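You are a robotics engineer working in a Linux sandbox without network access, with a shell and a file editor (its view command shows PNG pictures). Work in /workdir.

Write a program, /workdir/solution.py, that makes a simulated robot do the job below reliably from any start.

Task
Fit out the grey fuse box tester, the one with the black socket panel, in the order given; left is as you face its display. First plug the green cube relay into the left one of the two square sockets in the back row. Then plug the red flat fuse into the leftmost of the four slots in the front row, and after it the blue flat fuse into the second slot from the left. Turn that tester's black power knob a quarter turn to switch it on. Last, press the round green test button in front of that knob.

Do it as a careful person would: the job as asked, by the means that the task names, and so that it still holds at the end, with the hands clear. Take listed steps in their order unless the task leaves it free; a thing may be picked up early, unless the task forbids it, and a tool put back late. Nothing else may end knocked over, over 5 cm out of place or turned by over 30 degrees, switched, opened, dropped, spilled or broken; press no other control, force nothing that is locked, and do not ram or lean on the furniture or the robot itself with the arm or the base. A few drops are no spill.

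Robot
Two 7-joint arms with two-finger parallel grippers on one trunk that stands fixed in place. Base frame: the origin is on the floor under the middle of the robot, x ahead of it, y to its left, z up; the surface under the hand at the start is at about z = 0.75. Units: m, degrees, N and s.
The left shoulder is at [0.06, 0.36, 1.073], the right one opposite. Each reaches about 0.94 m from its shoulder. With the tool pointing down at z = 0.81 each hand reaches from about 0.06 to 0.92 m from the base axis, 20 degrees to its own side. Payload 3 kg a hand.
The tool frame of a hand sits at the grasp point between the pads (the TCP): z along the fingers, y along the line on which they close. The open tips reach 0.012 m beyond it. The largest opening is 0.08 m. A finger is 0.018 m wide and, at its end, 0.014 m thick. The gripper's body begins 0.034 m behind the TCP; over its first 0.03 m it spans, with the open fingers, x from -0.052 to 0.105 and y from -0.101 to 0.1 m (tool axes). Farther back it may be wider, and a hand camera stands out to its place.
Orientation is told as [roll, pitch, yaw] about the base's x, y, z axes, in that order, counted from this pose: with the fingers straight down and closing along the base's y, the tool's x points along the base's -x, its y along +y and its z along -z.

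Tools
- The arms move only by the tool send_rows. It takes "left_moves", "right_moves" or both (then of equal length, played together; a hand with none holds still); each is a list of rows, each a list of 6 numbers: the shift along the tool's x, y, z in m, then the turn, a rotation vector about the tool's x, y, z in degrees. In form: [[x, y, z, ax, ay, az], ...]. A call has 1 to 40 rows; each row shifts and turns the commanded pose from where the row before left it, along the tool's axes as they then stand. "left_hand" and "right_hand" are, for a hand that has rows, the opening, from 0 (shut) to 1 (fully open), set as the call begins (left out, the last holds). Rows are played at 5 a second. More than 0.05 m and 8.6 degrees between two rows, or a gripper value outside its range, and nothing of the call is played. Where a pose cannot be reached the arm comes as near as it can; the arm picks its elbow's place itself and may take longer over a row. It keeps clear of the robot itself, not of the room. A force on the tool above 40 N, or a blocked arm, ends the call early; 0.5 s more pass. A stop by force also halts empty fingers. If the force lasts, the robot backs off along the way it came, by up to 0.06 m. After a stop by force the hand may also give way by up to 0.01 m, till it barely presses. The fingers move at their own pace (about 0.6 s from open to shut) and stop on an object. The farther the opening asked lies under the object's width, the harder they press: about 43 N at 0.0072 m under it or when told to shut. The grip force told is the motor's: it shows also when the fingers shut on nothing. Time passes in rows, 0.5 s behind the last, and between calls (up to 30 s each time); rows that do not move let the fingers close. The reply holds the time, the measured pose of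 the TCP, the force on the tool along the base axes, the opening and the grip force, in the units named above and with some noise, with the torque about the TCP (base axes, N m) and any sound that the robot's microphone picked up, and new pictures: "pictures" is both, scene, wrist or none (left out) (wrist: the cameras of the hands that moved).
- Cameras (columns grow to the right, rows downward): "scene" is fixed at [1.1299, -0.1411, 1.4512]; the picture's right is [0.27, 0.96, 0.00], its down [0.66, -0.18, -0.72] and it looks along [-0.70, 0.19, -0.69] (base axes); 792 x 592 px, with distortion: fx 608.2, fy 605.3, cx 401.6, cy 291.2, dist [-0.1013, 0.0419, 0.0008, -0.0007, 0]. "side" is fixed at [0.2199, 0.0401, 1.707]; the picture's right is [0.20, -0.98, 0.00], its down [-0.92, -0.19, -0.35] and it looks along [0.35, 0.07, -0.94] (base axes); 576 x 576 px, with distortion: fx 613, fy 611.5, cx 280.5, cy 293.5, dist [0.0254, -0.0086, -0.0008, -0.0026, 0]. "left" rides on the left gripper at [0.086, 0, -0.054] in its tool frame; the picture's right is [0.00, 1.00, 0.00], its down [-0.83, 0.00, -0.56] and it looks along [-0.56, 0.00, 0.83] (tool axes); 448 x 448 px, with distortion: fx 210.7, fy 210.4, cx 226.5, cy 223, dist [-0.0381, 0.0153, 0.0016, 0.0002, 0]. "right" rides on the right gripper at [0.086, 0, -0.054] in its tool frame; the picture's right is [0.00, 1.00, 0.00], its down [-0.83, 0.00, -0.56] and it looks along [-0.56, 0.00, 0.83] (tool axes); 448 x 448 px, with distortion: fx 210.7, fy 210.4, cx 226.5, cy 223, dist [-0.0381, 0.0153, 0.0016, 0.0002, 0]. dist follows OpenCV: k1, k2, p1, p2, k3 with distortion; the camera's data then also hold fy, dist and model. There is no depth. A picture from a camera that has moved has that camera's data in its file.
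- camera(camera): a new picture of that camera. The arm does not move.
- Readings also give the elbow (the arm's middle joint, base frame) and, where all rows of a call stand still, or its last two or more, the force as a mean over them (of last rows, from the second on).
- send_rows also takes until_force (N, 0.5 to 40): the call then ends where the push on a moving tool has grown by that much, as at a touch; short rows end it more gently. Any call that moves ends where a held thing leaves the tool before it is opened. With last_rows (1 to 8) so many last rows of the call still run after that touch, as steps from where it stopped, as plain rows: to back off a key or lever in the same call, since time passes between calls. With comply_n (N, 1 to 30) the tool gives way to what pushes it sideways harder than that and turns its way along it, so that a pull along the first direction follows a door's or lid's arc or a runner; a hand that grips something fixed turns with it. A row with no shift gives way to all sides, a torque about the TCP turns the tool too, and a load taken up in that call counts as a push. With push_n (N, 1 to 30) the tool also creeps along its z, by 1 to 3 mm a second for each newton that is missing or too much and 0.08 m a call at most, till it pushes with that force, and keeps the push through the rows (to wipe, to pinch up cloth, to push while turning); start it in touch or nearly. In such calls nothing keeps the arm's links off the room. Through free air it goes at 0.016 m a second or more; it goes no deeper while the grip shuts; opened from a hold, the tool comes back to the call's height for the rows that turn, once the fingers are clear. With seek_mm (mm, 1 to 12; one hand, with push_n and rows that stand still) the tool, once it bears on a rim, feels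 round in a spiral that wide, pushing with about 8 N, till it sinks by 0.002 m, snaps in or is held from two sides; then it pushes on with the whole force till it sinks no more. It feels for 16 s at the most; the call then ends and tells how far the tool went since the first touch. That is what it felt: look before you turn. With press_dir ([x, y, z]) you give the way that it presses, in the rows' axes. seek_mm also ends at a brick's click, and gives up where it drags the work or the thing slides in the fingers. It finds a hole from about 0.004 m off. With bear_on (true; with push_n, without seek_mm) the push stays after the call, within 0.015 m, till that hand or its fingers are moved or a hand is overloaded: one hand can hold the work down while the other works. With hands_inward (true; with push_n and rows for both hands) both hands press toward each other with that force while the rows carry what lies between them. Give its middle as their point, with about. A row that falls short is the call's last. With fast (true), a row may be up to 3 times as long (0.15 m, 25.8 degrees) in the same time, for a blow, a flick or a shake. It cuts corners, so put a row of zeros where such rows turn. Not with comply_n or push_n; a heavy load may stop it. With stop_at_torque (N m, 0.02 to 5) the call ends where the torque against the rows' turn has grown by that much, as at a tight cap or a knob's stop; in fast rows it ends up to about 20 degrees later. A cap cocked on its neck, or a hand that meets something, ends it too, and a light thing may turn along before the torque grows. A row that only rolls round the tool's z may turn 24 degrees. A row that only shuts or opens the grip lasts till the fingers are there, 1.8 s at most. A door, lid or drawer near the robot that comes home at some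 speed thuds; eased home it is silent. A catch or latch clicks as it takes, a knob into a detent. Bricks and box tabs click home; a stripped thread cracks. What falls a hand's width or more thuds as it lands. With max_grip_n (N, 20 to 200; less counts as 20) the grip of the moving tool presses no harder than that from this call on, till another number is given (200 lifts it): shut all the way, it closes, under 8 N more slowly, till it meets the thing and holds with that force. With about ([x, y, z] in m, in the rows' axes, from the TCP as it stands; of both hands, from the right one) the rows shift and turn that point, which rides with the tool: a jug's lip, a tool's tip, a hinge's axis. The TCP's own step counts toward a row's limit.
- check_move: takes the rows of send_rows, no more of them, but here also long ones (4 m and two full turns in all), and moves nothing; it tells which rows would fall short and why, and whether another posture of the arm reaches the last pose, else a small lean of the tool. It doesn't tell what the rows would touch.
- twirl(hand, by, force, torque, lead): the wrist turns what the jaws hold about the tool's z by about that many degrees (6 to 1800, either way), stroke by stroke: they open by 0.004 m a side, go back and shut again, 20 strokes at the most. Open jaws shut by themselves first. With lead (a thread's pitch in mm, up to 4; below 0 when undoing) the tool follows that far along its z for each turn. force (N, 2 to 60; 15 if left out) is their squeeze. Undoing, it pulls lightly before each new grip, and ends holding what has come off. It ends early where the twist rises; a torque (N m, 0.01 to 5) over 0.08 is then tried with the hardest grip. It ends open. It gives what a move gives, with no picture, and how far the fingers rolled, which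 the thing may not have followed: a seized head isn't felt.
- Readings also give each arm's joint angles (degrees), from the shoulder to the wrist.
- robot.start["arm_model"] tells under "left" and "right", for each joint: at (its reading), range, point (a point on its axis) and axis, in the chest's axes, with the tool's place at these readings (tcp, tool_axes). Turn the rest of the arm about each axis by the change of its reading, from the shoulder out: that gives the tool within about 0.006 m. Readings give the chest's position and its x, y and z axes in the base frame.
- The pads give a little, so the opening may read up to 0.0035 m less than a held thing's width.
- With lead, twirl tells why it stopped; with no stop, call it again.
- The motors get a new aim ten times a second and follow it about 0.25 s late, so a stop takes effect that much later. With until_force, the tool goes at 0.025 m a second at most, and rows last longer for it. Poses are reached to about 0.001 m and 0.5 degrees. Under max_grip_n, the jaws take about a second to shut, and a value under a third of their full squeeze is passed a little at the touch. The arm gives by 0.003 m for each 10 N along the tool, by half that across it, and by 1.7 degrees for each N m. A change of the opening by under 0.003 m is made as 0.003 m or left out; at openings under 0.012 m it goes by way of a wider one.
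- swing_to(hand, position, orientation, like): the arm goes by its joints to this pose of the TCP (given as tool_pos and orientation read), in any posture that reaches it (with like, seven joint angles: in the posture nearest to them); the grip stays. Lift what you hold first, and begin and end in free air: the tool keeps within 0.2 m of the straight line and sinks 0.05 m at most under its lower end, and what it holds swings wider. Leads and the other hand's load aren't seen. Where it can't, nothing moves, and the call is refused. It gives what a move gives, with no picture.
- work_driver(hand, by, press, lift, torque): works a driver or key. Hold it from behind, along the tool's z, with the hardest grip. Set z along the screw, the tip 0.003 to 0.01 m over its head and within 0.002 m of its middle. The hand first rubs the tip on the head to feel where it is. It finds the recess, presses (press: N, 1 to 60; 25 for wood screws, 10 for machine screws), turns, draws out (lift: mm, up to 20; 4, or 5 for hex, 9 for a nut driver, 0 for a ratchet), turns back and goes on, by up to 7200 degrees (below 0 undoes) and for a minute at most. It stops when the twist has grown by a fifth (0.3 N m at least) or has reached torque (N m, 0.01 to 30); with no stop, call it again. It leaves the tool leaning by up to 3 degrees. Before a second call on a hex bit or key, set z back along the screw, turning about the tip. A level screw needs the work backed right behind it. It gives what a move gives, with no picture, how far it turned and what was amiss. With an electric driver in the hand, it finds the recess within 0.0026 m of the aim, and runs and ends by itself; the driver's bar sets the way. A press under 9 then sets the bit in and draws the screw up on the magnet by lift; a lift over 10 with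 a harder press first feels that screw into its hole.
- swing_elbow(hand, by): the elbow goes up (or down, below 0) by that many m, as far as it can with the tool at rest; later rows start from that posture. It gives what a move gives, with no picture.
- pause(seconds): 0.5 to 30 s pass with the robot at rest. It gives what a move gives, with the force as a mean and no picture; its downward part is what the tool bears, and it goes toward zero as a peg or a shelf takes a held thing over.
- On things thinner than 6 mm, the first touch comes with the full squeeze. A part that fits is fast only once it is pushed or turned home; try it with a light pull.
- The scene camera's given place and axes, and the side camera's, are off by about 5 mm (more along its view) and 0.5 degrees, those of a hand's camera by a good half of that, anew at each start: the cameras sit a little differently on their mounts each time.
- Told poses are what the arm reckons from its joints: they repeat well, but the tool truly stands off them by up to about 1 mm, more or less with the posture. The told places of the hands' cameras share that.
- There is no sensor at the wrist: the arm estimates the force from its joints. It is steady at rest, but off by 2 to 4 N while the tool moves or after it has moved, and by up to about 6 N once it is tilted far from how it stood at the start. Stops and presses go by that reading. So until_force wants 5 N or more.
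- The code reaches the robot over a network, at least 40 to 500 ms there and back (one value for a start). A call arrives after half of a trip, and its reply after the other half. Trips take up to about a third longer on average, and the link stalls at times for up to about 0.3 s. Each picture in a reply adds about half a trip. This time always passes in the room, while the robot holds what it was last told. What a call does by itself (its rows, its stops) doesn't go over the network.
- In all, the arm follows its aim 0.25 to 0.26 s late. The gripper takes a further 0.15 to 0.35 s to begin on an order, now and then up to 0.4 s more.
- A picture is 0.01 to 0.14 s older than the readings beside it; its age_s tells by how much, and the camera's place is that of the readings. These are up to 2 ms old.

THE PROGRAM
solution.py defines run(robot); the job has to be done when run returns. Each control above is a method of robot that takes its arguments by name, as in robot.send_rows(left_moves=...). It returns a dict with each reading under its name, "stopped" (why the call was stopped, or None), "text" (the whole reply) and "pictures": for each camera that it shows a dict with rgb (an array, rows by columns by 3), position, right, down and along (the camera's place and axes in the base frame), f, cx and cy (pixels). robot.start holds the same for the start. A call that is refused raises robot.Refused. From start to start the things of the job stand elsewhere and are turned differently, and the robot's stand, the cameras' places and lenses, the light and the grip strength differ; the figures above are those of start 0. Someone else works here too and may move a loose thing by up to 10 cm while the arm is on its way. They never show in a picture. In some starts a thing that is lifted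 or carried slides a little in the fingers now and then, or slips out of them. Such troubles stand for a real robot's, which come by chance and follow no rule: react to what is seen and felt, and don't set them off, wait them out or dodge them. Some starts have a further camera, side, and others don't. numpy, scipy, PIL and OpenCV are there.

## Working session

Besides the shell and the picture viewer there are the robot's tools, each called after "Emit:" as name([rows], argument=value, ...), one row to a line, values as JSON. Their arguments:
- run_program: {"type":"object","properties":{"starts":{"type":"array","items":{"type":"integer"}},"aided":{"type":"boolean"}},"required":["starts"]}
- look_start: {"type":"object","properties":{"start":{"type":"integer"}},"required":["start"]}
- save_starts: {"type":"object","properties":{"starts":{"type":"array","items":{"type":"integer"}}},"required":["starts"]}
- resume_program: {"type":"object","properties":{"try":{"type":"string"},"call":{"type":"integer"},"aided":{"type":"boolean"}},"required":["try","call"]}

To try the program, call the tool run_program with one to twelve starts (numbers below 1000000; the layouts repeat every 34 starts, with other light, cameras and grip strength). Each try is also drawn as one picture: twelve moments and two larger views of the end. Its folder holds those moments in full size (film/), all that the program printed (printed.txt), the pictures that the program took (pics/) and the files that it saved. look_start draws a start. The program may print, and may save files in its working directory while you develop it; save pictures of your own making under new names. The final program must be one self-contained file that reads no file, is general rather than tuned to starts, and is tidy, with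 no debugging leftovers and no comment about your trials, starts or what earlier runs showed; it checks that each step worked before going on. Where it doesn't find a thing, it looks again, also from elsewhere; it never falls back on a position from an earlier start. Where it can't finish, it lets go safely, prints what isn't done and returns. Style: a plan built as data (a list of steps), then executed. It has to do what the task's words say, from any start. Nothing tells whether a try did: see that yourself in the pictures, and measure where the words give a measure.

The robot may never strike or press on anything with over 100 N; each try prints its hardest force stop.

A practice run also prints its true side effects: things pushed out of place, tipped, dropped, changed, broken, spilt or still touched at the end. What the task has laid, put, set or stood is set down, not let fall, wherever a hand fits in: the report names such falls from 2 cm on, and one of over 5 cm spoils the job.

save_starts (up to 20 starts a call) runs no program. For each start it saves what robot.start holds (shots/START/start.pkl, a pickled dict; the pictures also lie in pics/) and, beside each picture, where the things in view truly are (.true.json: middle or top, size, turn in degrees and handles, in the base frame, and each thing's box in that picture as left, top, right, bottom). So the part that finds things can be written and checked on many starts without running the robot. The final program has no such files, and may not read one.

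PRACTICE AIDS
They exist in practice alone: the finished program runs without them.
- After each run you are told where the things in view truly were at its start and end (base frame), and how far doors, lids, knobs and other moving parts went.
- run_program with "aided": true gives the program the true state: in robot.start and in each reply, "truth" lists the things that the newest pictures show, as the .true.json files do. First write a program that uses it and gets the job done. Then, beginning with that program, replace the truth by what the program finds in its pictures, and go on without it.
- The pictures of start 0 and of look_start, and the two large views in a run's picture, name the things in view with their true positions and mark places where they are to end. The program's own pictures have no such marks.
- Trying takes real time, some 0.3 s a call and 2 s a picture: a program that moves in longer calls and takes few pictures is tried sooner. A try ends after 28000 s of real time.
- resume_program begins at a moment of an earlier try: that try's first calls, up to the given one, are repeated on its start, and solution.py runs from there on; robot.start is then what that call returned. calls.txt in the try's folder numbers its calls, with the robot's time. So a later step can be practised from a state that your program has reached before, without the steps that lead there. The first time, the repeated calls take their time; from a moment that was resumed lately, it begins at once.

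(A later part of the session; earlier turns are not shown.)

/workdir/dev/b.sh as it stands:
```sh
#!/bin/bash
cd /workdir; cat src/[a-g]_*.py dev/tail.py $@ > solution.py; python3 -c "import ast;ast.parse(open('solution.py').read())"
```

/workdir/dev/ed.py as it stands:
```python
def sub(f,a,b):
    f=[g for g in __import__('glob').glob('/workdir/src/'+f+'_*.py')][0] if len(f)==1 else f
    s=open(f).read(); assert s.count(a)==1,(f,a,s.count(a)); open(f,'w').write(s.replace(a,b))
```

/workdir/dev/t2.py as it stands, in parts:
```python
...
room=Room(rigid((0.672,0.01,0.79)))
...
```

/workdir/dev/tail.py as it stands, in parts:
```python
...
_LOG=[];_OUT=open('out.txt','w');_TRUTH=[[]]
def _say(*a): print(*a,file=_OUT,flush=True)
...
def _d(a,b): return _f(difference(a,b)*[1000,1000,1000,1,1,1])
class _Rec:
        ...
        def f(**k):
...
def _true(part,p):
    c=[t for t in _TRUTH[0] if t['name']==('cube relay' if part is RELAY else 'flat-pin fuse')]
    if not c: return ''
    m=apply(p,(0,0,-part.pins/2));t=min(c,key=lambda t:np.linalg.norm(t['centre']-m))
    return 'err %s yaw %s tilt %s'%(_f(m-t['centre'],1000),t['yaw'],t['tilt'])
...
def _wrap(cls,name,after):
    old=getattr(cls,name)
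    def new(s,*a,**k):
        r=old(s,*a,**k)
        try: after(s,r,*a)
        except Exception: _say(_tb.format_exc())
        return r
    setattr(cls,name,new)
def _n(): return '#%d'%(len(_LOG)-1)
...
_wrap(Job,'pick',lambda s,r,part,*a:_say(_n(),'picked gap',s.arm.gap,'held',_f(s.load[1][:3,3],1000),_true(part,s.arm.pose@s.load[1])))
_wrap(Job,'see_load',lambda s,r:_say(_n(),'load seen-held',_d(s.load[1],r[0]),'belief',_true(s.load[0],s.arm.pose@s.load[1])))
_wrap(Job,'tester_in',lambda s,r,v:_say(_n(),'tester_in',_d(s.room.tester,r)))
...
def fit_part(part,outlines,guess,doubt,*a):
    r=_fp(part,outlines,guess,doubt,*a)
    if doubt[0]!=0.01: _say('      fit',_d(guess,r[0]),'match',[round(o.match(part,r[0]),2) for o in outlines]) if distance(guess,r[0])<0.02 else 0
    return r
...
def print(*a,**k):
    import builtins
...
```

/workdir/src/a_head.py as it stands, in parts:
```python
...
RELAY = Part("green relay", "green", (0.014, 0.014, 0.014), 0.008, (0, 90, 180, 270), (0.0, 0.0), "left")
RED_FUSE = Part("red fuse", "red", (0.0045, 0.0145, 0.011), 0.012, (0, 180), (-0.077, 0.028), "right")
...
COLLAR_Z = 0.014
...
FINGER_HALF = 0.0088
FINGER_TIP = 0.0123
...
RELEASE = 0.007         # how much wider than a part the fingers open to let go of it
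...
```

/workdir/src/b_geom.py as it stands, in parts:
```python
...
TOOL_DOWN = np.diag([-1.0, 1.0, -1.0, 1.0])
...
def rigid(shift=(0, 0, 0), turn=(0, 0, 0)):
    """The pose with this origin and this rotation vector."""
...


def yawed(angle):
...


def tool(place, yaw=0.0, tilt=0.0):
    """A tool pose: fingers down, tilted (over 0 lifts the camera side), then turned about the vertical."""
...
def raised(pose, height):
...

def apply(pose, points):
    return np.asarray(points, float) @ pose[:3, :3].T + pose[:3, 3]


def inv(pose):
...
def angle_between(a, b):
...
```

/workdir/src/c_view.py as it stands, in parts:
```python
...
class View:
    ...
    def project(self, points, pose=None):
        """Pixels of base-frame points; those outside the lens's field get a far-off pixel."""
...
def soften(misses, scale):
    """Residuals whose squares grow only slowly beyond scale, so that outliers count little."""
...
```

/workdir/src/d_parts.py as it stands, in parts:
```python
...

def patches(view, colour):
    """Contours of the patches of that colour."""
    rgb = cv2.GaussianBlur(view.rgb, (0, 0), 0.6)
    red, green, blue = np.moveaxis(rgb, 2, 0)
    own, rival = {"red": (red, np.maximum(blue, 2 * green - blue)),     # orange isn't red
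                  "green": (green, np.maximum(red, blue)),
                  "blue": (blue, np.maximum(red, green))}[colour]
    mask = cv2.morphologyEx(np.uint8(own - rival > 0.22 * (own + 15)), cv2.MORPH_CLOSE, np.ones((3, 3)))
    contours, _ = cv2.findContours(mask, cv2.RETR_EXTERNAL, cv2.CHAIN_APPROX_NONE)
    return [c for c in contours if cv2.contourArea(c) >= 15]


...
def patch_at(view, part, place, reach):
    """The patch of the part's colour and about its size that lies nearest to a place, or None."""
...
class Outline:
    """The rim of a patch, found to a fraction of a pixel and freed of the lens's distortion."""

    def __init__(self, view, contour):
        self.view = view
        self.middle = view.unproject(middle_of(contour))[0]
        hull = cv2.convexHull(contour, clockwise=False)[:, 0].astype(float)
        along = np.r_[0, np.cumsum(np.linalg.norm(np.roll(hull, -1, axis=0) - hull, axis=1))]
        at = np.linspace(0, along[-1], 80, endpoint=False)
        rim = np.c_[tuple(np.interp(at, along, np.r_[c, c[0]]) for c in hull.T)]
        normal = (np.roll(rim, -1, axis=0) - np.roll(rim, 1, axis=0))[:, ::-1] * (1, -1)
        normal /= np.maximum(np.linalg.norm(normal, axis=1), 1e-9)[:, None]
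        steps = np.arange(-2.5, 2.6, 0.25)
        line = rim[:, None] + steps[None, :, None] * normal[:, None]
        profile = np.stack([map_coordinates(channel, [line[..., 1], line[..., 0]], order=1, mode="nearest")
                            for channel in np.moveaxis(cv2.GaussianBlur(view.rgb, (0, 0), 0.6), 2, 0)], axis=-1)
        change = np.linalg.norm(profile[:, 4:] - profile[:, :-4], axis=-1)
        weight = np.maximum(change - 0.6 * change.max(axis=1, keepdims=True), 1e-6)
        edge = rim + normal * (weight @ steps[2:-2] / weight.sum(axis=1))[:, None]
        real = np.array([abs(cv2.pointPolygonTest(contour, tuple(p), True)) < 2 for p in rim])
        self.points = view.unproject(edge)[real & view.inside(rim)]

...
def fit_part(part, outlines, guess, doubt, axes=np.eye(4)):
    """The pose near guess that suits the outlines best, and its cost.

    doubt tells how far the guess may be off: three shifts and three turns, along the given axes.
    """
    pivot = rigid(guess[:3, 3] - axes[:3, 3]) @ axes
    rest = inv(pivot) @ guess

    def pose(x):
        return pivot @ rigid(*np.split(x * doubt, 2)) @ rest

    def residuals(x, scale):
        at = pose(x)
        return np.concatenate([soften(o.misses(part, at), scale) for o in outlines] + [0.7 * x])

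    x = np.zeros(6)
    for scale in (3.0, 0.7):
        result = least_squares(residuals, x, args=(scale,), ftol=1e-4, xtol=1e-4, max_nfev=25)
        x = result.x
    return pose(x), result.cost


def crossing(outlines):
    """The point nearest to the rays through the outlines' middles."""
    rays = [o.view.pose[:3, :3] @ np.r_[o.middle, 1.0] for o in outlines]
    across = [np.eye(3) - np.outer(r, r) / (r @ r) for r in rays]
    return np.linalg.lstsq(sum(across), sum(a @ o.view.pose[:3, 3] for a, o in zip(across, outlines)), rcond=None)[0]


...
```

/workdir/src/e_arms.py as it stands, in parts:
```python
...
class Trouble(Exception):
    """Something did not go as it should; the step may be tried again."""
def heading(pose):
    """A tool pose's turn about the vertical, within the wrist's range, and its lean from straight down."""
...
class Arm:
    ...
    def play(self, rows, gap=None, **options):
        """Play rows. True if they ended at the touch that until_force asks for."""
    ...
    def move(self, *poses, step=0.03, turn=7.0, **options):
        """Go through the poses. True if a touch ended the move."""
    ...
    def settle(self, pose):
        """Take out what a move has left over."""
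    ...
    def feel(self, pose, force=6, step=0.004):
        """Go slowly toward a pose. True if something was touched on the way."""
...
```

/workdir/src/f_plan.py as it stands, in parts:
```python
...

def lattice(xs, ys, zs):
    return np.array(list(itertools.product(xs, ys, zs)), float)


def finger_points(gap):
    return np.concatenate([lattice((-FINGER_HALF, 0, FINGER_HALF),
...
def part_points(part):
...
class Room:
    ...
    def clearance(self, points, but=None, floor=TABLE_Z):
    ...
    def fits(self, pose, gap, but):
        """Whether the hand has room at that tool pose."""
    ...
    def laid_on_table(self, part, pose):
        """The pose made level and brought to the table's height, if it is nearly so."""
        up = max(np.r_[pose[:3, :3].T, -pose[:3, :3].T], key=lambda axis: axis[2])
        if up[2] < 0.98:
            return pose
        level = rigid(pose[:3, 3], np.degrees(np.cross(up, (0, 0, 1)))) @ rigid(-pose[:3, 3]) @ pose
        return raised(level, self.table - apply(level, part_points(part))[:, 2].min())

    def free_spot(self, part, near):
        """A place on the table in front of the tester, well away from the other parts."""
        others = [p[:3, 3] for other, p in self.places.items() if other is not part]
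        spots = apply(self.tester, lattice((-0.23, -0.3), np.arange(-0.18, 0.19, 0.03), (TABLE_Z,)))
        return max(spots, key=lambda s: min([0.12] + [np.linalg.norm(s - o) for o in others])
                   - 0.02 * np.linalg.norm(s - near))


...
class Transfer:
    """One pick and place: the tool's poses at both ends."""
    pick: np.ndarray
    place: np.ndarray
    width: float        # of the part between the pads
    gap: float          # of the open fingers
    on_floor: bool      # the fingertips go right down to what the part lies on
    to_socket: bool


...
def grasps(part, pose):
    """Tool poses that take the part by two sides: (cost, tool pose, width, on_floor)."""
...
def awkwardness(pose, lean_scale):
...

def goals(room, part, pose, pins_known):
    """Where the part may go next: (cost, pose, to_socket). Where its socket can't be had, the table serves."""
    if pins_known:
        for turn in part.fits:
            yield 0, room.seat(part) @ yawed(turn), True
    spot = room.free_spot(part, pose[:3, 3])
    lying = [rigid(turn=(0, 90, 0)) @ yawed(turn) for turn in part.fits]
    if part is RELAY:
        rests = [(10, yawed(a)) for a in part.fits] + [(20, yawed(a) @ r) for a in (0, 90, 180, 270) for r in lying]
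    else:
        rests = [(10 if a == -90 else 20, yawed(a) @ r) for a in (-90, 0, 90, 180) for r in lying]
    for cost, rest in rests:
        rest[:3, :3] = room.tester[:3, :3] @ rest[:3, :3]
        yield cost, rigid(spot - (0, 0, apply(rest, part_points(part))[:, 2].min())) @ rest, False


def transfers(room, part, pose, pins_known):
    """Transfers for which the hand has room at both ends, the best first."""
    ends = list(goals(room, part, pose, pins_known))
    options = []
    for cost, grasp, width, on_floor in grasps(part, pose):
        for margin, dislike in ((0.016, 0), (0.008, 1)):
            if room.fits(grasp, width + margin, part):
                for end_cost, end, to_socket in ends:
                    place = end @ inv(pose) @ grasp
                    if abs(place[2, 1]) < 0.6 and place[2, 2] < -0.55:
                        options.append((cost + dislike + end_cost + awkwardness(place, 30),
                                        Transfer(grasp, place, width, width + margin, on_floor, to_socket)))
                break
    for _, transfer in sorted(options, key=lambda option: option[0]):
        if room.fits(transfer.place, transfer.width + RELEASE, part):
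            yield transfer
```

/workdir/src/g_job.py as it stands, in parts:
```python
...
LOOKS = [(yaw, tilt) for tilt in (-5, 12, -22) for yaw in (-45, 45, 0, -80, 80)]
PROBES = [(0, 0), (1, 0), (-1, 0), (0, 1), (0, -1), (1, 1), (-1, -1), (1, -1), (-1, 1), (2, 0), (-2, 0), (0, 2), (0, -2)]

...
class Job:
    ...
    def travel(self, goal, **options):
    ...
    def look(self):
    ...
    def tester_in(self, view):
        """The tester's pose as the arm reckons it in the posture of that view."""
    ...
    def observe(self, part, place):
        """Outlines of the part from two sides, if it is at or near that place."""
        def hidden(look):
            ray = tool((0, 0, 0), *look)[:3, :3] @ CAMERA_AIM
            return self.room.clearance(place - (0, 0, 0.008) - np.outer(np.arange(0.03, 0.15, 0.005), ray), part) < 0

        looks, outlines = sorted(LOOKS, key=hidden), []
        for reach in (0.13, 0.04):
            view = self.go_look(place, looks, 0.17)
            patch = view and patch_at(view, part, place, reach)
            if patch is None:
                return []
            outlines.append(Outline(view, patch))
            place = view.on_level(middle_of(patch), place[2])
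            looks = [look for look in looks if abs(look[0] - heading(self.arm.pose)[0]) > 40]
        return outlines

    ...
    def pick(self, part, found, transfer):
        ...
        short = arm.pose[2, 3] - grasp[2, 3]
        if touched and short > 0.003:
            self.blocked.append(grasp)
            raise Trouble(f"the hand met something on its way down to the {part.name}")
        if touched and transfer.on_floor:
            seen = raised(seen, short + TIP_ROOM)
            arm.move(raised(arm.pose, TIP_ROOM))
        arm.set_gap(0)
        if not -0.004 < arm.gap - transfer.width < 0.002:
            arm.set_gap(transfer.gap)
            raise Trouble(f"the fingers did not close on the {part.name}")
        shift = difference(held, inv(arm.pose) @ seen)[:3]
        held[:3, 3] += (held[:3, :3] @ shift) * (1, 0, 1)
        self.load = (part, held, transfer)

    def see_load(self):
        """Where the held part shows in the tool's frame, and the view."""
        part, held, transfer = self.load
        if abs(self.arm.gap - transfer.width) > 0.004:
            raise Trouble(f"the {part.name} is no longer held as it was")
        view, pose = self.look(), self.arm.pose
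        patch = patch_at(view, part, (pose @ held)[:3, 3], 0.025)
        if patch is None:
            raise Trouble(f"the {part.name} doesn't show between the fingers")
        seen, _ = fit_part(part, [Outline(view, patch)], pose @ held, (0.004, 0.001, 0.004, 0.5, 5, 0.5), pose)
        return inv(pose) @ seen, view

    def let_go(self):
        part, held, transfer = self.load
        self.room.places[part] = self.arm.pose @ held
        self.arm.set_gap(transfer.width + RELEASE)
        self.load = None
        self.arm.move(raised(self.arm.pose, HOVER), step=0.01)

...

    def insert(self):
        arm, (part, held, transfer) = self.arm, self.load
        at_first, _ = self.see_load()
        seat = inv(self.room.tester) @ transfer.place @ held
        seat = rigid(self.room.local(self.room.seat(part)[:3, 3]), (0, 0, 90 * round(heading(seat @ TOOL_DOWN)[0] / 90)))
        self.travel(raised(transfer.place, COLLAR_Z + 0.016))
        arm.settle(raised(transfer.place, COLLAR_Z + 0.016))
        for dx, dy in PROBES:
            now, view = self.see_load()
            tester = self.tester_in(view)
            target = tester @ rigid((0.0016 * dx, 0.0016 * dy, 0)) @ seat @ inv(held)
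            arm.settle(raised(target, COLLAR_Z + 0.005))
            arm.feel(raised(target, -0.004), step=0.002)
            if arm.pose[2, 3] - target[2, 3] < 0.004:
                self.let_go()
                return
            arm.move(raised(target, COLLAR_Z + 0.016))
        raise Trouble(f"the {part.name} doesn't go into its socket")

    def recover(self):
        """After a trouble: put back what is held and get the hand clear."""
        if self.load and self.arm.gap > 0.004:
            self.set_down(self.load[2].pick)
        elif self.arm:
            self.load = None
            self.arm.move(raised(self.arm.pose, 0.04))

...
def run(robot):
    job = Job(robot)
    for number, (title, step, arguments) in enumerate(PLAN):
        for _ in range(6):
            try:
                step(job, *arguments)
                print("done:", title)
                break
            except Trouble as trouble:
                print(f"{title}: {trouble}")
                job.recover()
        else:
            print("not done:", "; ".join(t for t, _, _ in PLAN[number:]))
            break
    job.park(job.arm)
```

```bash
cd /workdir; grep -E 'examine|choose|picked|left the|>>' $(ls -d runs/*|tail -1)/out.txt | grep -v '>>.*left the' | sed 's/; the commanded.*//' | cut -c1-190 | head -50; cat > dev/tr.py <<'E'
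import sys,glob,pickle,numpy as np
run=sorted(glob.glob('runs/'+sys.argv[1]+'*'))[-1]
log=pickle.load(open(run+'/log.pkl','rb'))
h=sys.argv[2];name='cube relay' if len(sys.argv)<5 or sys.argv[4]=='r' else 'flat-pin fuse'
for rg in sys.argv[3].split(','):
  a,b=map(int,rg.split('-'))
  for i in range(a,b+1):
    n,k,r=log[i]
    if h+'_tool_pos' in r:
        p=np.array(r[h+'_tool_pos']);c=[t for t in r.get('truth',[]) if t['name']==name]
        t=min(c,key=lambda t:np.linalg.norm(t['centre']-p)) if c else {}
        print(i,len(k.get(h+'_moves',[])),r['t'],p,r[h+'_orientation'],r[h+'_finger_gap'],t.get('centre'),t.get('yaw'),t.get('tilt'),(r['stopped'] or '')[:18])
    else: print(i,n)
E
python3 dev/tr.py 015 left 33-38
```

```text
>> done: find the tester
#26 examine green relay [0.528, 0.218, 0.765] ('[0.5209, 0.2135, 0.7721] z-axis [-0.0, -0.0, 1.0] y-yaw 112.0', True, 'err [0.9, -0.5, 0.1] yaw -69.0 tilt 0')
#27 choose [(22, [0.0, -0.0]), (0, [-0.0, 0.0])] [0.0, -0.0, 8.0] 0.044 False True
#35 picked gap 0.0281 held [-0.4, -0.0, 7.8] err [0.7, 0.2, -0.2] yaw -68.0 tilt 0
   #36 t46 l [0.6507, 0.1127, 0.8557] [1.2, -0.5, -1.1] 0.0 stopped in row 9 (left hand): the held thing left the tool 
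#45 examine green relay [0.521, 0.213, 0.772] ('[0.5865, 0.2123, 0.7641] z-axis [0.0, 0.0, -1.0] y-yaw -26.2', True, 'err [0.5, 0.3, 0.1] yaw 153.0 tilt 180')
#46 choose [(64, [-0.0, 50.0]), (0, [-0.0, -40.0])] [15.0, 0.0, -1.4] 0.044 True False
#55 picked gap 0.0274 held [8.3, 0.0, 12.6] err [-0.1, 0.2, 0.1] yaw 153.0 tilt 180
   #56 t73 l [0.5903, 0.2254, 0.8406] [0.9, -2.9, -1.2] 0.0 stopped in row 4 (left hand): the held thing left the tool 
#65 examine green relay [0.587, 0.212, 0.764] ('[0.5833, 0.1937, 0.7641] z-axis [0.19, 0.98, -0.0] y-yaw -66.3', True, 'err [0.6, -0.2, 0.1] yaw 170.0 tilt 90')
#66 choose [(79, [-0.0, 50.0]), (0, [-0.0, -40.0])] [0.0, -1.4, 14.0] 0.044 True True
#75 picked gap 0.0274 held [7.7, -0.0, 11.4] err [0.3, 0.3, 0.1] yaw 169.0 tilt 90
   #76 t102 l [0.5947, 0.1989, 0.8551] [0.9, -2.7, -2.0] 0.0054 stopped in row 5 (left hand): the held thing left the tool 
#88 examine green relay [0.583, 0.193, 0.792] ('[0.5824, 0.2255, 0.7641] z-axis [-0.0, 0.0, -1.0] y-yaw -89.3', True, 'err [3.4, -0.5, -1.9] yaw -179.0 tilt 173')
#89 choose [(91, [0.0, 50.0]), (0, [-0.0, -40.0])] [-0.0, -15.0, -1.4] 0.044 True False
#98 picked gap 0.0274 held [8.8, 0.0, 12.4] err [0.3, 0.2, -0.1] yaw -180.0 tilt 180
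#110 examine green relay [0.493, 0.24, 0.764] ('[0.4938, 0.24, 0.7641] z-axis [1.0, -0.01, 0.0] y-yaw 89.3', True, 'err [0.8, 0.0, 0.1] yaw 89.0 tilt 90')
#111 choose [(-1, [-0.0, 50.0]), (0, [0.0, -40.0])] [-1.4, 0.0, 14.0] 0.044 True True
#120 picked gap 0.0274 held [8.1, 0.0, 12.3] err [0.3, 0.1, 0.0] yaw 89.0 tilt 90
#197 examine green relay [0.722, 0.059, 0.812] seated
>> done: plug in the green relay
#223 examine red fuse [0.448, 0.046, 0.755] ('[0.4501, 0.0261, 0.755] z-axis [-0.0, -1.0, -0.0] y-yaw -0.3', True, 'err [0.1, -0.9, 1.0] yaw 180.0 tilt 90')
#224 choose [(-90, [-0.0, 50.0]), (0, [-0.0, -40.0])] [-10.9, 0.0, 8.0] 0.045 True True
#233 picked gap 0.0284 held [-2.7, 0.0, 14.2] err [-0.4, -0.6, -0.4] yaw -180.0 tilt 90
   #234 t328 r [0.6353, 0.0871, 0.8517] [-0.1, 2.6, -0.8] 0.0022 stopped in row 30 (right hand): the held thing left the tool 
#243 examine red fuse [0.45, 0.026, 0.755] ('[0.5191, 0.0756, 0.755] z-axis [-0.6, -0.8, 0.0] y-yaw -36.6', True, 'err [-0.3, -0.6, 1.0] yaw -36.0 tilt 90')
#244 choose [(233, [-0.0, 50.0]), (0, [-0.0, -40.0])] [-10.9, 0.0, 8.0] 0.045 True True
#253 picked gap 0.0284 held [-3.2, -0.0, 13.4] err [-0.3, -0.4, -0.3] yaw -37.0 tilt 90
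>> plug in the red fuse: the red fuse doesn't go into its socket
#393 examine red fuse [0.519, 0.076, 0.755] ('[0.5221, 0.0799, 0.755] z-axis [-0.6, -0.8, 0.0] y-yaw -36.9', True, 'err [-0.3, -0.3, 1.0] yaw -37.0 tilt 90')
#394 choose [(233, [-0.0, 50.0]), (0, [-0.0, -40.0])] [-10.9, -0.0, 8.0] 0.045 True True
#403 picked gap 0.0284 held [-3.4, 0.0, 13.5] err [-0.9, 0.1, -0.2] yaw -37.0 tilt 90
>> plug in the red fuse: the red fuse doesn't go into its socket
#545 examine red fuse [0.523, 0.08, 0.758] ('[0.5261, 0.0844, 0.755] z-axis [-0.61, -0.8, 0.0] y-yaw -37.3', True, 'err [-0.2, -0.8, 1.0] yaw -37.0 tilt 90')
#546 choose [(53, [0.0, 0.0]), (90, [0.0, -0.0])] [-8.6, 0.0, 8.0] 0.045 True False
#555 picked gap 0.0284 held [-7.8, -0.0, 8.8] err [0.1, -0.2, -0.4] yaw -37.0 tilt 90
#567 examine red fuse [0.493, 0.09, 0.754] ('[0.4928, 0.0896, 0.755] z-axis [-0.01, -1.0, -0.0] y-yaw -0.3', True, 'err [-0.2, -0.4, 1.0] yaw 0.0 tilt 90')
#568 choose [(90, [0.0, -0.0]), (90, [0.0, -0.0])] [-8.6, 0.0, 8.0] 0.045 True False
#577 picked gap 0.0284 held [-8.2, 0.0, 8.9] err [0.0, -0.5, -0.5] yaw 0.0 tilt 90
#589 examine red fuse [0.492, 0.09, 0.754] ('[0.4924, 0.09, 0.755] z-axis [-0.01, -1.0, -0.0] y-yaw -0.3', True, 'err [0.4, -1.0, 1.0] yaw 0.0 tilt 90')
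#590 choose [(90, [0.0, -0.0]), (90, [0.0, 0.0])] [-8.6, 0.0, 8.0] 0.045 True False
#599 picked gap 0.0284 held [-7.4, 0.0, 8.8] err [0.4, -1.0, -0.4] yaw 0.0 tilt 90
#611 examine red fuse [0.493, 0.089, 0.754] ('[0.4931, 0.0897, 0.755] z-axis [-0.0, -1.0, -0.0] y-yaw -0.0', True, 'err [0.1, -0.3, 1.0] yaw 0.0 tilt 90')
#612 choose [(90, [0.0, -0.0]), (90, [0.0, -0.0])] [-8.6, 0.0, 8.0] 0.045 True False
#621 picked gap 0.0284 held [-8.9, -0.0, 9.0] err [0.0, -0.4, -0.2] yaw 0.0 tilt 90
>> plug in the red fuse: the red fuse is still not in its socket
#634 examine red fuse [0.492, 0.092, 0.754] ('[0.4922, 0.0906, 0.755] z-axis [0.01, -1.0, -0.0] y-yaw 0.5', True, 'err [0.2, -0.4, 1.0] yaw 1.0 tilt 90')
#635 choose [(90, [0.0, -0.0]), (90, [0.0, 0.0])] [-8.6, 0.0, 8.0] 0.045 True False
#644 picked gap 0.0284 held [-9.2, 0.0, 8.6] err [0.4, -0.2, -0.6] yaw 1.0 tilt 90
#656 examine red fuse [0.492, 0.091, 0.755] ('[0.4923, 0.0903, 0.755] z-axis [-0.01, -1.0, -0.0] y-yaw -0.6', True, 'err [0.4, -0.7, 1.0] yaw 0.0 tilt 90')
33 1 37.9 [0.5201 0.2136 0.8241] [0.0, 0.2, 21.8] 0.0439 [0.52, 0.214, 0.768] -69.0 0 
34 12 41.0 [0.5203 0.2129 0.7796] [0.1, -0.3, 21.8] 0.0439 [0.52, 0.214, 0.768] -69.0 0 
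35 7 43.4 [0.5202 0.213  0.7796] [0.1, -0.3, 21.8] 0.0281 [0.52, 0.213, 0.768] -68.0 0 
36 13 45.9 [0.6507 0.1127 0.8557] [0.1, 0.0, 7.1] 0.0 [0.586, 0.212, 0.768] 153.0 180 stopped in row 9 (
37 2 46.9 [0.6506 0.1126 0.8954] [0.0, -0.1, 7.2] 0.0 [0.586, 0.212, 0.768] 153.0 180 
38 check_move
```

```bash
cd /workdir; python3 - <<'E'
import sys;sys.path.insert(0,'dev')
from ed import sub
sub('d','''def patches(view, colour):
    """Contours of the patches of that colour."""
    rgb = cv2.GaussianBlur(view.rgb, (0, 0), 0.6)
    red, green, blue = np.moveaxis(rgb, 2, 0)
    own, rival = {"red": (red, np.maximum(blue, 2 * green - blue)),     # orange isn't red
''','''def tint(view, colour):
    """How far that colour's channel stands above the other two, pixel by pixel."""
    return cv2.GaussianBlur(view.rgb @ np.float32([1 if c == colour else -0.5 for c in ("red", "green", "blue")]),
                            (0, 0), 0.7)


def patches(view, colour):
    """Contours of the patches of that colour."""
    red, green, blue = np.moveaxis(cv2.GaussianBlur(view.rgb, (0, 0), 0.6), 2, 0)
    own, rival = {"red": (red, np.maximum(blue, 2 * green - blue)),     # orange isn't red
''')
sub('d','def __init__(self, view, contour):','def __init__(self, view, contour, colour):')
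sub('d','''        profile = np.stack([map_coordinates(channel, [line[..., 1], line[..., 0]], order=1, mode="nearest")
                            for channel in np.moveaxis(cv2.GaussianBlur(view.rgb, (0, 0), 0.6), 2, 0)], axis=-1)
        change = np.linalg.norm(profile[:, 4:] - profile[:, :-4], axis=-1)
''','''        profile = map_coordinates(tint(view, colour), [line[..., 1], line[..., 0]], order=1, mode="nearest")
        change = profile[:, :-4] - profile[:, 4:]
''')
sub('d','''def crossing(outlines):''','''class Imprint:
    """The edges and print of a held part in the hand's camera; a later picture tells how it has slid."""

    def __init__(self, part, view, pose):
        self.part = part
        camera = apply(inv(pose), view.pose[:3, 3])
        faces = []
        for axis, half in enumerate(part.half):
            if abs(camera[axis]) - half > 0.3 * np.linalg.norm(camera):
                spans = [np.arange(-h - 0.001, h + 0.0011, 0.0005) for h in part.half]
                spans[axis] = [math.copysign(half, camera[axis])]
                faces.append(lattice(*spans))
        self.points = np.concatenate(faces)
        self.pattern = self.read(self.detail(view), view, pose)

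    def detail(self, view):
        image = tint(view, self.part.colour)
        return image - cv2.GaussianBlur(image, (0, 0), 2.0)

    def read(self, image, view, pose):
        values = map_coordinates(image, view.project(apply(pose, self.points)).T[::-1], order=1, mode="nearest")
        return values / max(values.std(), 1e-6)

    def follow(self, view, guess, axes):
        """The pose near guess, slid and turned between the pads, that suits the view best, and how well (up to 1)."""
        image = self.detail(view)

        def pose(x):
            return nudged(guess, x[0] * np.array([0.003, 0, 0, 0, 0, 0]) + (0, 0.0005 * x[1], 0.003 * x[2], 0, 4 * x[3], 0), axes)

        def residuals(x):
            return np.r_[soften(self.read(image, view, pose(x - 1)) - self.pattern, 1.0), x - 1]

        best = pose(least_squares(residuals, np.ones(4), diff_step=0.02, xtol=1e-3, ftol=1e-5, max_nfev=30).x - 1)
        return best, float(np.mean(self.read(image, view, best) * self.pattern))


def crossing(outlines):''')
sub('d','''    pivot = rigid(guess[:3, 3] - axes[:3, 3]) @ axes
    rest = inv(pivot) @ guess

    def pose(x):
        return pivot @ rigid(*np.split(x * doubt, 2)) @ rest

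    def residuals(x, scale):
        at = pose(x)
''','''    def residuals(x, scale):
        at = nudged(guess, x * doubt, axes)
''')
sub('d','return pose(x), result.cost','return nudged(guess, x * doubt, axes), result.cost')
sub('d','x[0] * np.array([0.003, 0, 0, 0, 0, 0]) + (0, 0.0005 * x[1], 0.003 * x[2], 0, 4 * x[3], 0)','np.array([0.003 * x[0], 0.0005 * x[1], 0.003 * x[2], 0, 4 * x[3], 0])')
sub('b','''def apply(pose''','''def nudged(pose, change, axes):
    """The pose shifted and turned about its own origin; change holds both, along the given axes."""
    moved = rigid(pose[:3, 3] + axes[:3, :3] @ change[:3], axes[:3, :3] @ change[3:])
    moved[:3, :3] = moved[:3, :3] @ pose[:3, :3]
    return moved


def lattice(xs, ys, zs):
    return np.array(list(itertools.product(xs, ys, zs)), float)


def apply(pose''')
sub('f','''def lattice(xs, ys, zs):
    return np.array(list(itertools.product(xs, ys, zs)), float)


''','')
sub('f','lattice((-0.23, -0.3), np.arange','lattice((-0.27,), np.arange')
sub('f','''        level = rigid(pose[:3, 3], np.degrees(np.cross(up, (0, 0, 1)))) @ rigid(-pose[:3, 3]) @ pose
''','''        level = nudged(pose, np.r_[0, 0, 0, np.degrees(np.cross(up, (0, 0, 1)))], np.eye(4))
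''')
sub('f','''    on_floor: bool      # the fingertips go right down to what the part lies on
    to_socket: bool
''','''    on_floor: bool      # the fingertips go right down to the table under the part
    to_socket: bool
    square: bool = True     # the pads lie flat on two sides of the part
''')
s=open('src/f_plan.py').read()
s=s[:s.index('def transfers(')]+'''def square_transfers(room, part, pose, on_table):
    """Transfers that hold the part by two sides, so that it can be turned over: (cost, transfer)."""
    ends = list(goals(room, part, pose, on_table))
    for cost, grasp, width, on_floor in grasps(part, pose):
        for margin, dislike in ((0.016, 0), (0.008, 1)):
            if room.fits(grasp, width + margin, part):
                for end_cost, end, to_socket in ends:
                    place = end @ inv(pose) @ grasp
                    if abs(place[2, 1]) < 0.6 and place[2, 2] < -0.55:
                        yield (cost + dislike + end_cost + awkwardness(place, 30),
                               Transfer(grasp, place, width, width + margin, on_floor and on_table, to_socket))
                break


def rough_transfers(room, part, pose):
    """Transfers that take the part from above by whatever can be reached, to the free table: (cost, transfer)."""
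    body = apply(pose, lattice(*(np.linspace(-h, h, 9) for h in part.half)))
    whole = np.r_[body, apply(pose, part_points(part))]
    bottom, top = whole[:, 2].min(), body[:, 2].max()
    spot = room.free_spot(part, pose[:3, 3])
    for yaw, tilt, side in itertools.product(range(-100, 200, 10), (0, 25, -25), (0, 0.007, -0.007)):
        aslant = 1 - abs(yawed(yaw)[:3, 1] @ pose[:3, :3]).max()
        for tips in np.arange(max(bottom + 0.0015, top - 0.018), top - 0.003, 0.002):
            grasp = tool((*pose[:2, 3], 0), yaw, tilt) @ rigid((side, 0, 0))
            grasp = raised(grasp, tips - apply(grasp, finger_points(0))[:, 2].min())
            x, y, z = apply(inv(grasp), whole).T
            in_the_way = (abs(x) < FINGER_HALF + 0.003) & (z < FINGER_TIP + 0.003)
            pinched = ((abs(x) < FINGER_HALF) & (z < FINGER_TIP - 0.002)).sum()
            if pinched < 8:
                break
            low, high = y[in_the_way].min(), y[in_the_way].max()
            grasp = grasp @ rigid((0, (low + high) / 2, 0))
            if room.fits(grasp, high - low + 0.006, part):
                place = rigid(spot - (0, 0, bottom)) @ yawed(-yaw) @ rigid((*-pose[:2, 3], 0)) @ grasp
                yield (5 * aslant + 80 * abs(side) + 0.02 / (top - tips) + awkwardness(grasp, 30),
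                       Transfer(grasp, place, high - low, high - low + 0.006, False, False, False))
                break


def transfers(room, part, pose, on_table):
    """Transfers for which the hand has room at both ends, the best first."""
    for options in (square_transfers(room, part, pose, on_table), rough_transfers(room, part, pose)):
        for _, transfer in sorted(options, key=lambda option: option[0]):
            if room.fits(transfer.place, transfer.width + RELEASE, part):
                yield transfer
'''
s=s.replace('def goals(room, part, pose, pins_known):','def goals(room, part, pose, on_table):').replace('    if pins_known:','    if on_table:')
open('src/f_plan.py','w').write(s)
s=open('src/g_job.py').read()
s=s.replace('Outline(view, patch)','Outline(view, patch, part.colour)')
open('src/g_job.py','w').write(s)
sub('g','''        if not -0.004 < arm.gap - transfer.width < 0.002:
''','''        if arm.gap < 0.005 or (transfer.square and abs(arm.gap - transfer.width) > 0.004):
''')
s=open('src/g_job.py').read()
a=s.index('    def see_load(self):');b=s.index('    def let_go(self):')
s=s[:a]+'''    def see_load(self, imprint):
        """Look how the held part has slid in the fingers. Gives the view."""
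        part, held, transfer = self.load
        if abs(self.arm.gap - transfer.width) > 0.004:
            raise Trouble(f"the {part.name} is no longer held as it was")
        view, pose = self.look(), self.arm.pose
        patch = patch_at(view, part, (pose @ held)[:3, 3], 0.025)
        if patch is None:
            raise Trouble(f"the {part.name} doesn't show between the fingers")
        rough, _ = fit_part(part, [Outline(view, patch, part.colour)], pose @ held, (0.004, 0.001, 0.004, 0.01, 3, 0.01), pose)
        seen, likeness = max((imprint.follow(view, guess, pose) for guess in (pose @ held, rough)), key=lambda f: f[1])
        self.load = (part, inv(pose) @ (seen if likeness > 0.4 else rough), transfer)
        return view

'''+s[b:]
a=s.index('    def insert(self):');b=s.index('    def recover(self):')
s=s[:a]+'''    def insert(self):
        """Carry the held part over its socket and lower it in; where it meets the rim, try a little aside."""
        arm, (part, held, transfer) = self.arm, self.load
        imprint = Imprint(part, self.look(), arm.pose @ held)
        turn = 90 * round(heading(inv(self.room.tester) @ transfer.place @ held @ TOOL_DOWN)[0] / 90)
        seat = inv(self.room.tester) @ self.room.seat(part) @ yawed(turn)
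        self.travel(raised(transfer.place, COLLAR_Z + 0.016))
        for dx, dy in PROBES:
            arm.play([[0.0] * 6])
            tester = self.tester_in(self.see_load(imprint))
            target = tester @ rigid((dx / 1000, dy / 1000, 0)) @ seat @ inv(self.load[1])
            if angle_between(target, transfer.place) > 15 or not self.room.fits(raised(target, 0.003), arm.gap, part):
                raise Trouble(f"the {part.name} has slid too far in the fingers")
            arm.settle(raised(target, COLLAR_Z + 0.005))
            arm.feel(raised(target, -0.004), step=0.002)
            if arm.pose[2, 3] - target[2, 3] < 0.0035:
                self.let_go()
                return
            arm.move(raised(target, COLLAR_Z + 0.016))
        raise Trouble(f"the {part.name} doesn't go into its socket")

'''+s[b:]
s=s.replace('PROBES = [(0, 0), (1, 0), (-1, 0), (0, 1), (0, -1), (1, 1), (-1, -1), (1, -1), (-1, 1), (2, 0), (-2, 0), (0, 2), (0, -2)]','PROBES = [(0, 0), (0, 0), (2, 0), (-2, 0), (0, 2), (0, -2), (4, 0), (-4, 0), (2, 2), (-2, -2), (2, -2), (-2, 2)]     # mm')
s=s.replace('for _ in range(6):\n            try:','for _ in range(12):\n            try:')
open('src/g_job.py','w').write(s)
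sub('dev/tail.py','''_wrap(Job,'see_load',lambda s,r:_say(_n(),'load seen-held',_d(s.load[1],r[0]),'belief',_true(s.load[0],s.arm.pose@s.load[1])))''',
'''_wrap(Job,'see_load',lambda s,r,im:(_say(_n(),'load slid',_d(im._held,s.load[1]),'now',_true(s.load[0],s.arm.pose@s.load[1]),'like',im._l[-2:]),_LOG[-1][1].update(load=(s.load[0].name,im._i,im._held,s.arm.pose,s.arm.mount))))
_wrap(Imprint,'follow',lambda s,r,*a:s._l.append(round(r[1],2)))
def _im(s,r,part,view,pose):
    s._l=[];s._i=len(_LOG)-1;s._held=inv(_J[0].arm.pose)@pose;_LOG[-1][1].update(pose=_J[0].arm.pose)
_wrap(Imprint,'__init__',_im)
_J=[];_wrap(Job,'__init__',lambda s,r,*a:_J.append(s))''')
E
cat >> dev/t2.py <<'E'
import itertools
rng=np.random.default_rng(0);room.places[RELAY]=room.seat(RELAY);bad=0;n=0
for i in range(400):
    part=RED_FUSE
    x,y,a=rng.uniform(-.19,.05),rng.uniform(-.2,.1),rng.uniform(0,360)
    for z in (-0.04,-0.01,0,0.014):
        p=room.tester@rigid((x,y,z+0.0045))@yawed(a)@rigid(turn=(0,90,0))
        if room.clearance(apply(p,lattice(*(np.linspace(-h,h,5) for h in part.half))),part)>-0.001:
            if room.clearance(apply(p,[[0,0,0]]),part)<0.005:
                n+=1
                if next(transfers(room,part,p,z==-0.04),None) is None: bad+=1;print('none',round(x,3),round(y,3),z,round(a))
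            break
print(bad,n)
E
python3 dev/t2.py | tail -32 | cut -c1-150; dev/b.sh
```

```text
red fuse ([(90, [0.0, 50.0]), (0, [0.0, -40.0])], array([-10.9,   0. ,   8. ]), 0.045, True, True, array([0.584, 0.038, 0.821])) 0.1
red fuse ([(135, [0.0, 50.0]), (0, [-0.0, -40.0])], array([-10.9,  -0. ,   8. ]), 0.045, True, True, array([0.584, 0.038, 0.821])) 0.1
red fuse ([(180, [0.0, 50.0]), (0, [0.0, -40.0])], array([-10.9,   0. ,   8. ]), 0.045, True, True, array([0.584, 0.038, 0.821])) 0.1
red fuse ([(225, [-0.0, 50.0]), (0, [0.0, -40.0])], array([-10.9,   0. ,   8. ]), 0.045, True, True, array([0.584, 0.038, 0.821])) 0.1
red fuse ([(-90, [-0.0, 50.0]), (-90, [0.0, -40.0])], array([0. , 0.9, 8. ]), 0.025, True, True, array([0.595, 0.039, 0.821])) 0.1
red fuse ([(-90, [0.0, 50.0]), (0, [0.0, -40.0])], array([-10.9,   0. ,   8. ]), 0.045, True, True, array([0.584, 0.038, 0.821])) 0.1
red fuse ([(10, [0.0, 0.0]), (0, [0.0, 0.0])], array([-9.3, -1. , -5.8]), np.float64(0.043134416537862284), False, False, array([ 0.402, -0.014,  0.76
red fuse ([(10, [0.0, 0.0]), (0, [0.0, 0.0])], array([-9.3, -1. , -5.8]), np.float64(0.04313441653786226), False, False, array([0.402, 0.016, 0.764]))
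red fuse ([(10, [0.0, 0.0]), (0, [0.0, 0.0])], array([-9.3, -1. , -5.8]), np.float64(0.04313441653786226), False, False, array([0.402, 0.016, 0.764]))
none 0.016 -0.19 -0.01 263
none 0.007 -0.056 0 84
none -0.008 -0.046 0 334
none 0.022 -0.047 0 124
none 0.049 -0.105 -0.01 66
none 0.021 0.044 0 240
none 0.02 -0.058 0 329
none 0.004 -0.053 0 356
none 0.049 0.034 -0.01 175
none 0.044 -0.049 -0.01 271
none 0.048 -0.121 -0.01 299
none 0.046 0.051 -0.01 280
none 0.043 0.069 -0.01 346
none -0.009 -0.054 0 255
none 0.048 0.076 -0.01 104
none -0.004 -0.141 0 106
none 0.013 -0.199 -0.01 240
none 0.021 -0.049 0 136
none -0.005 -0.194 -0.01 85
none 0.014 0.045 0 49
none 0.018 -0.044 0 268
none 0.01 -0.059 0 200
22 260
```

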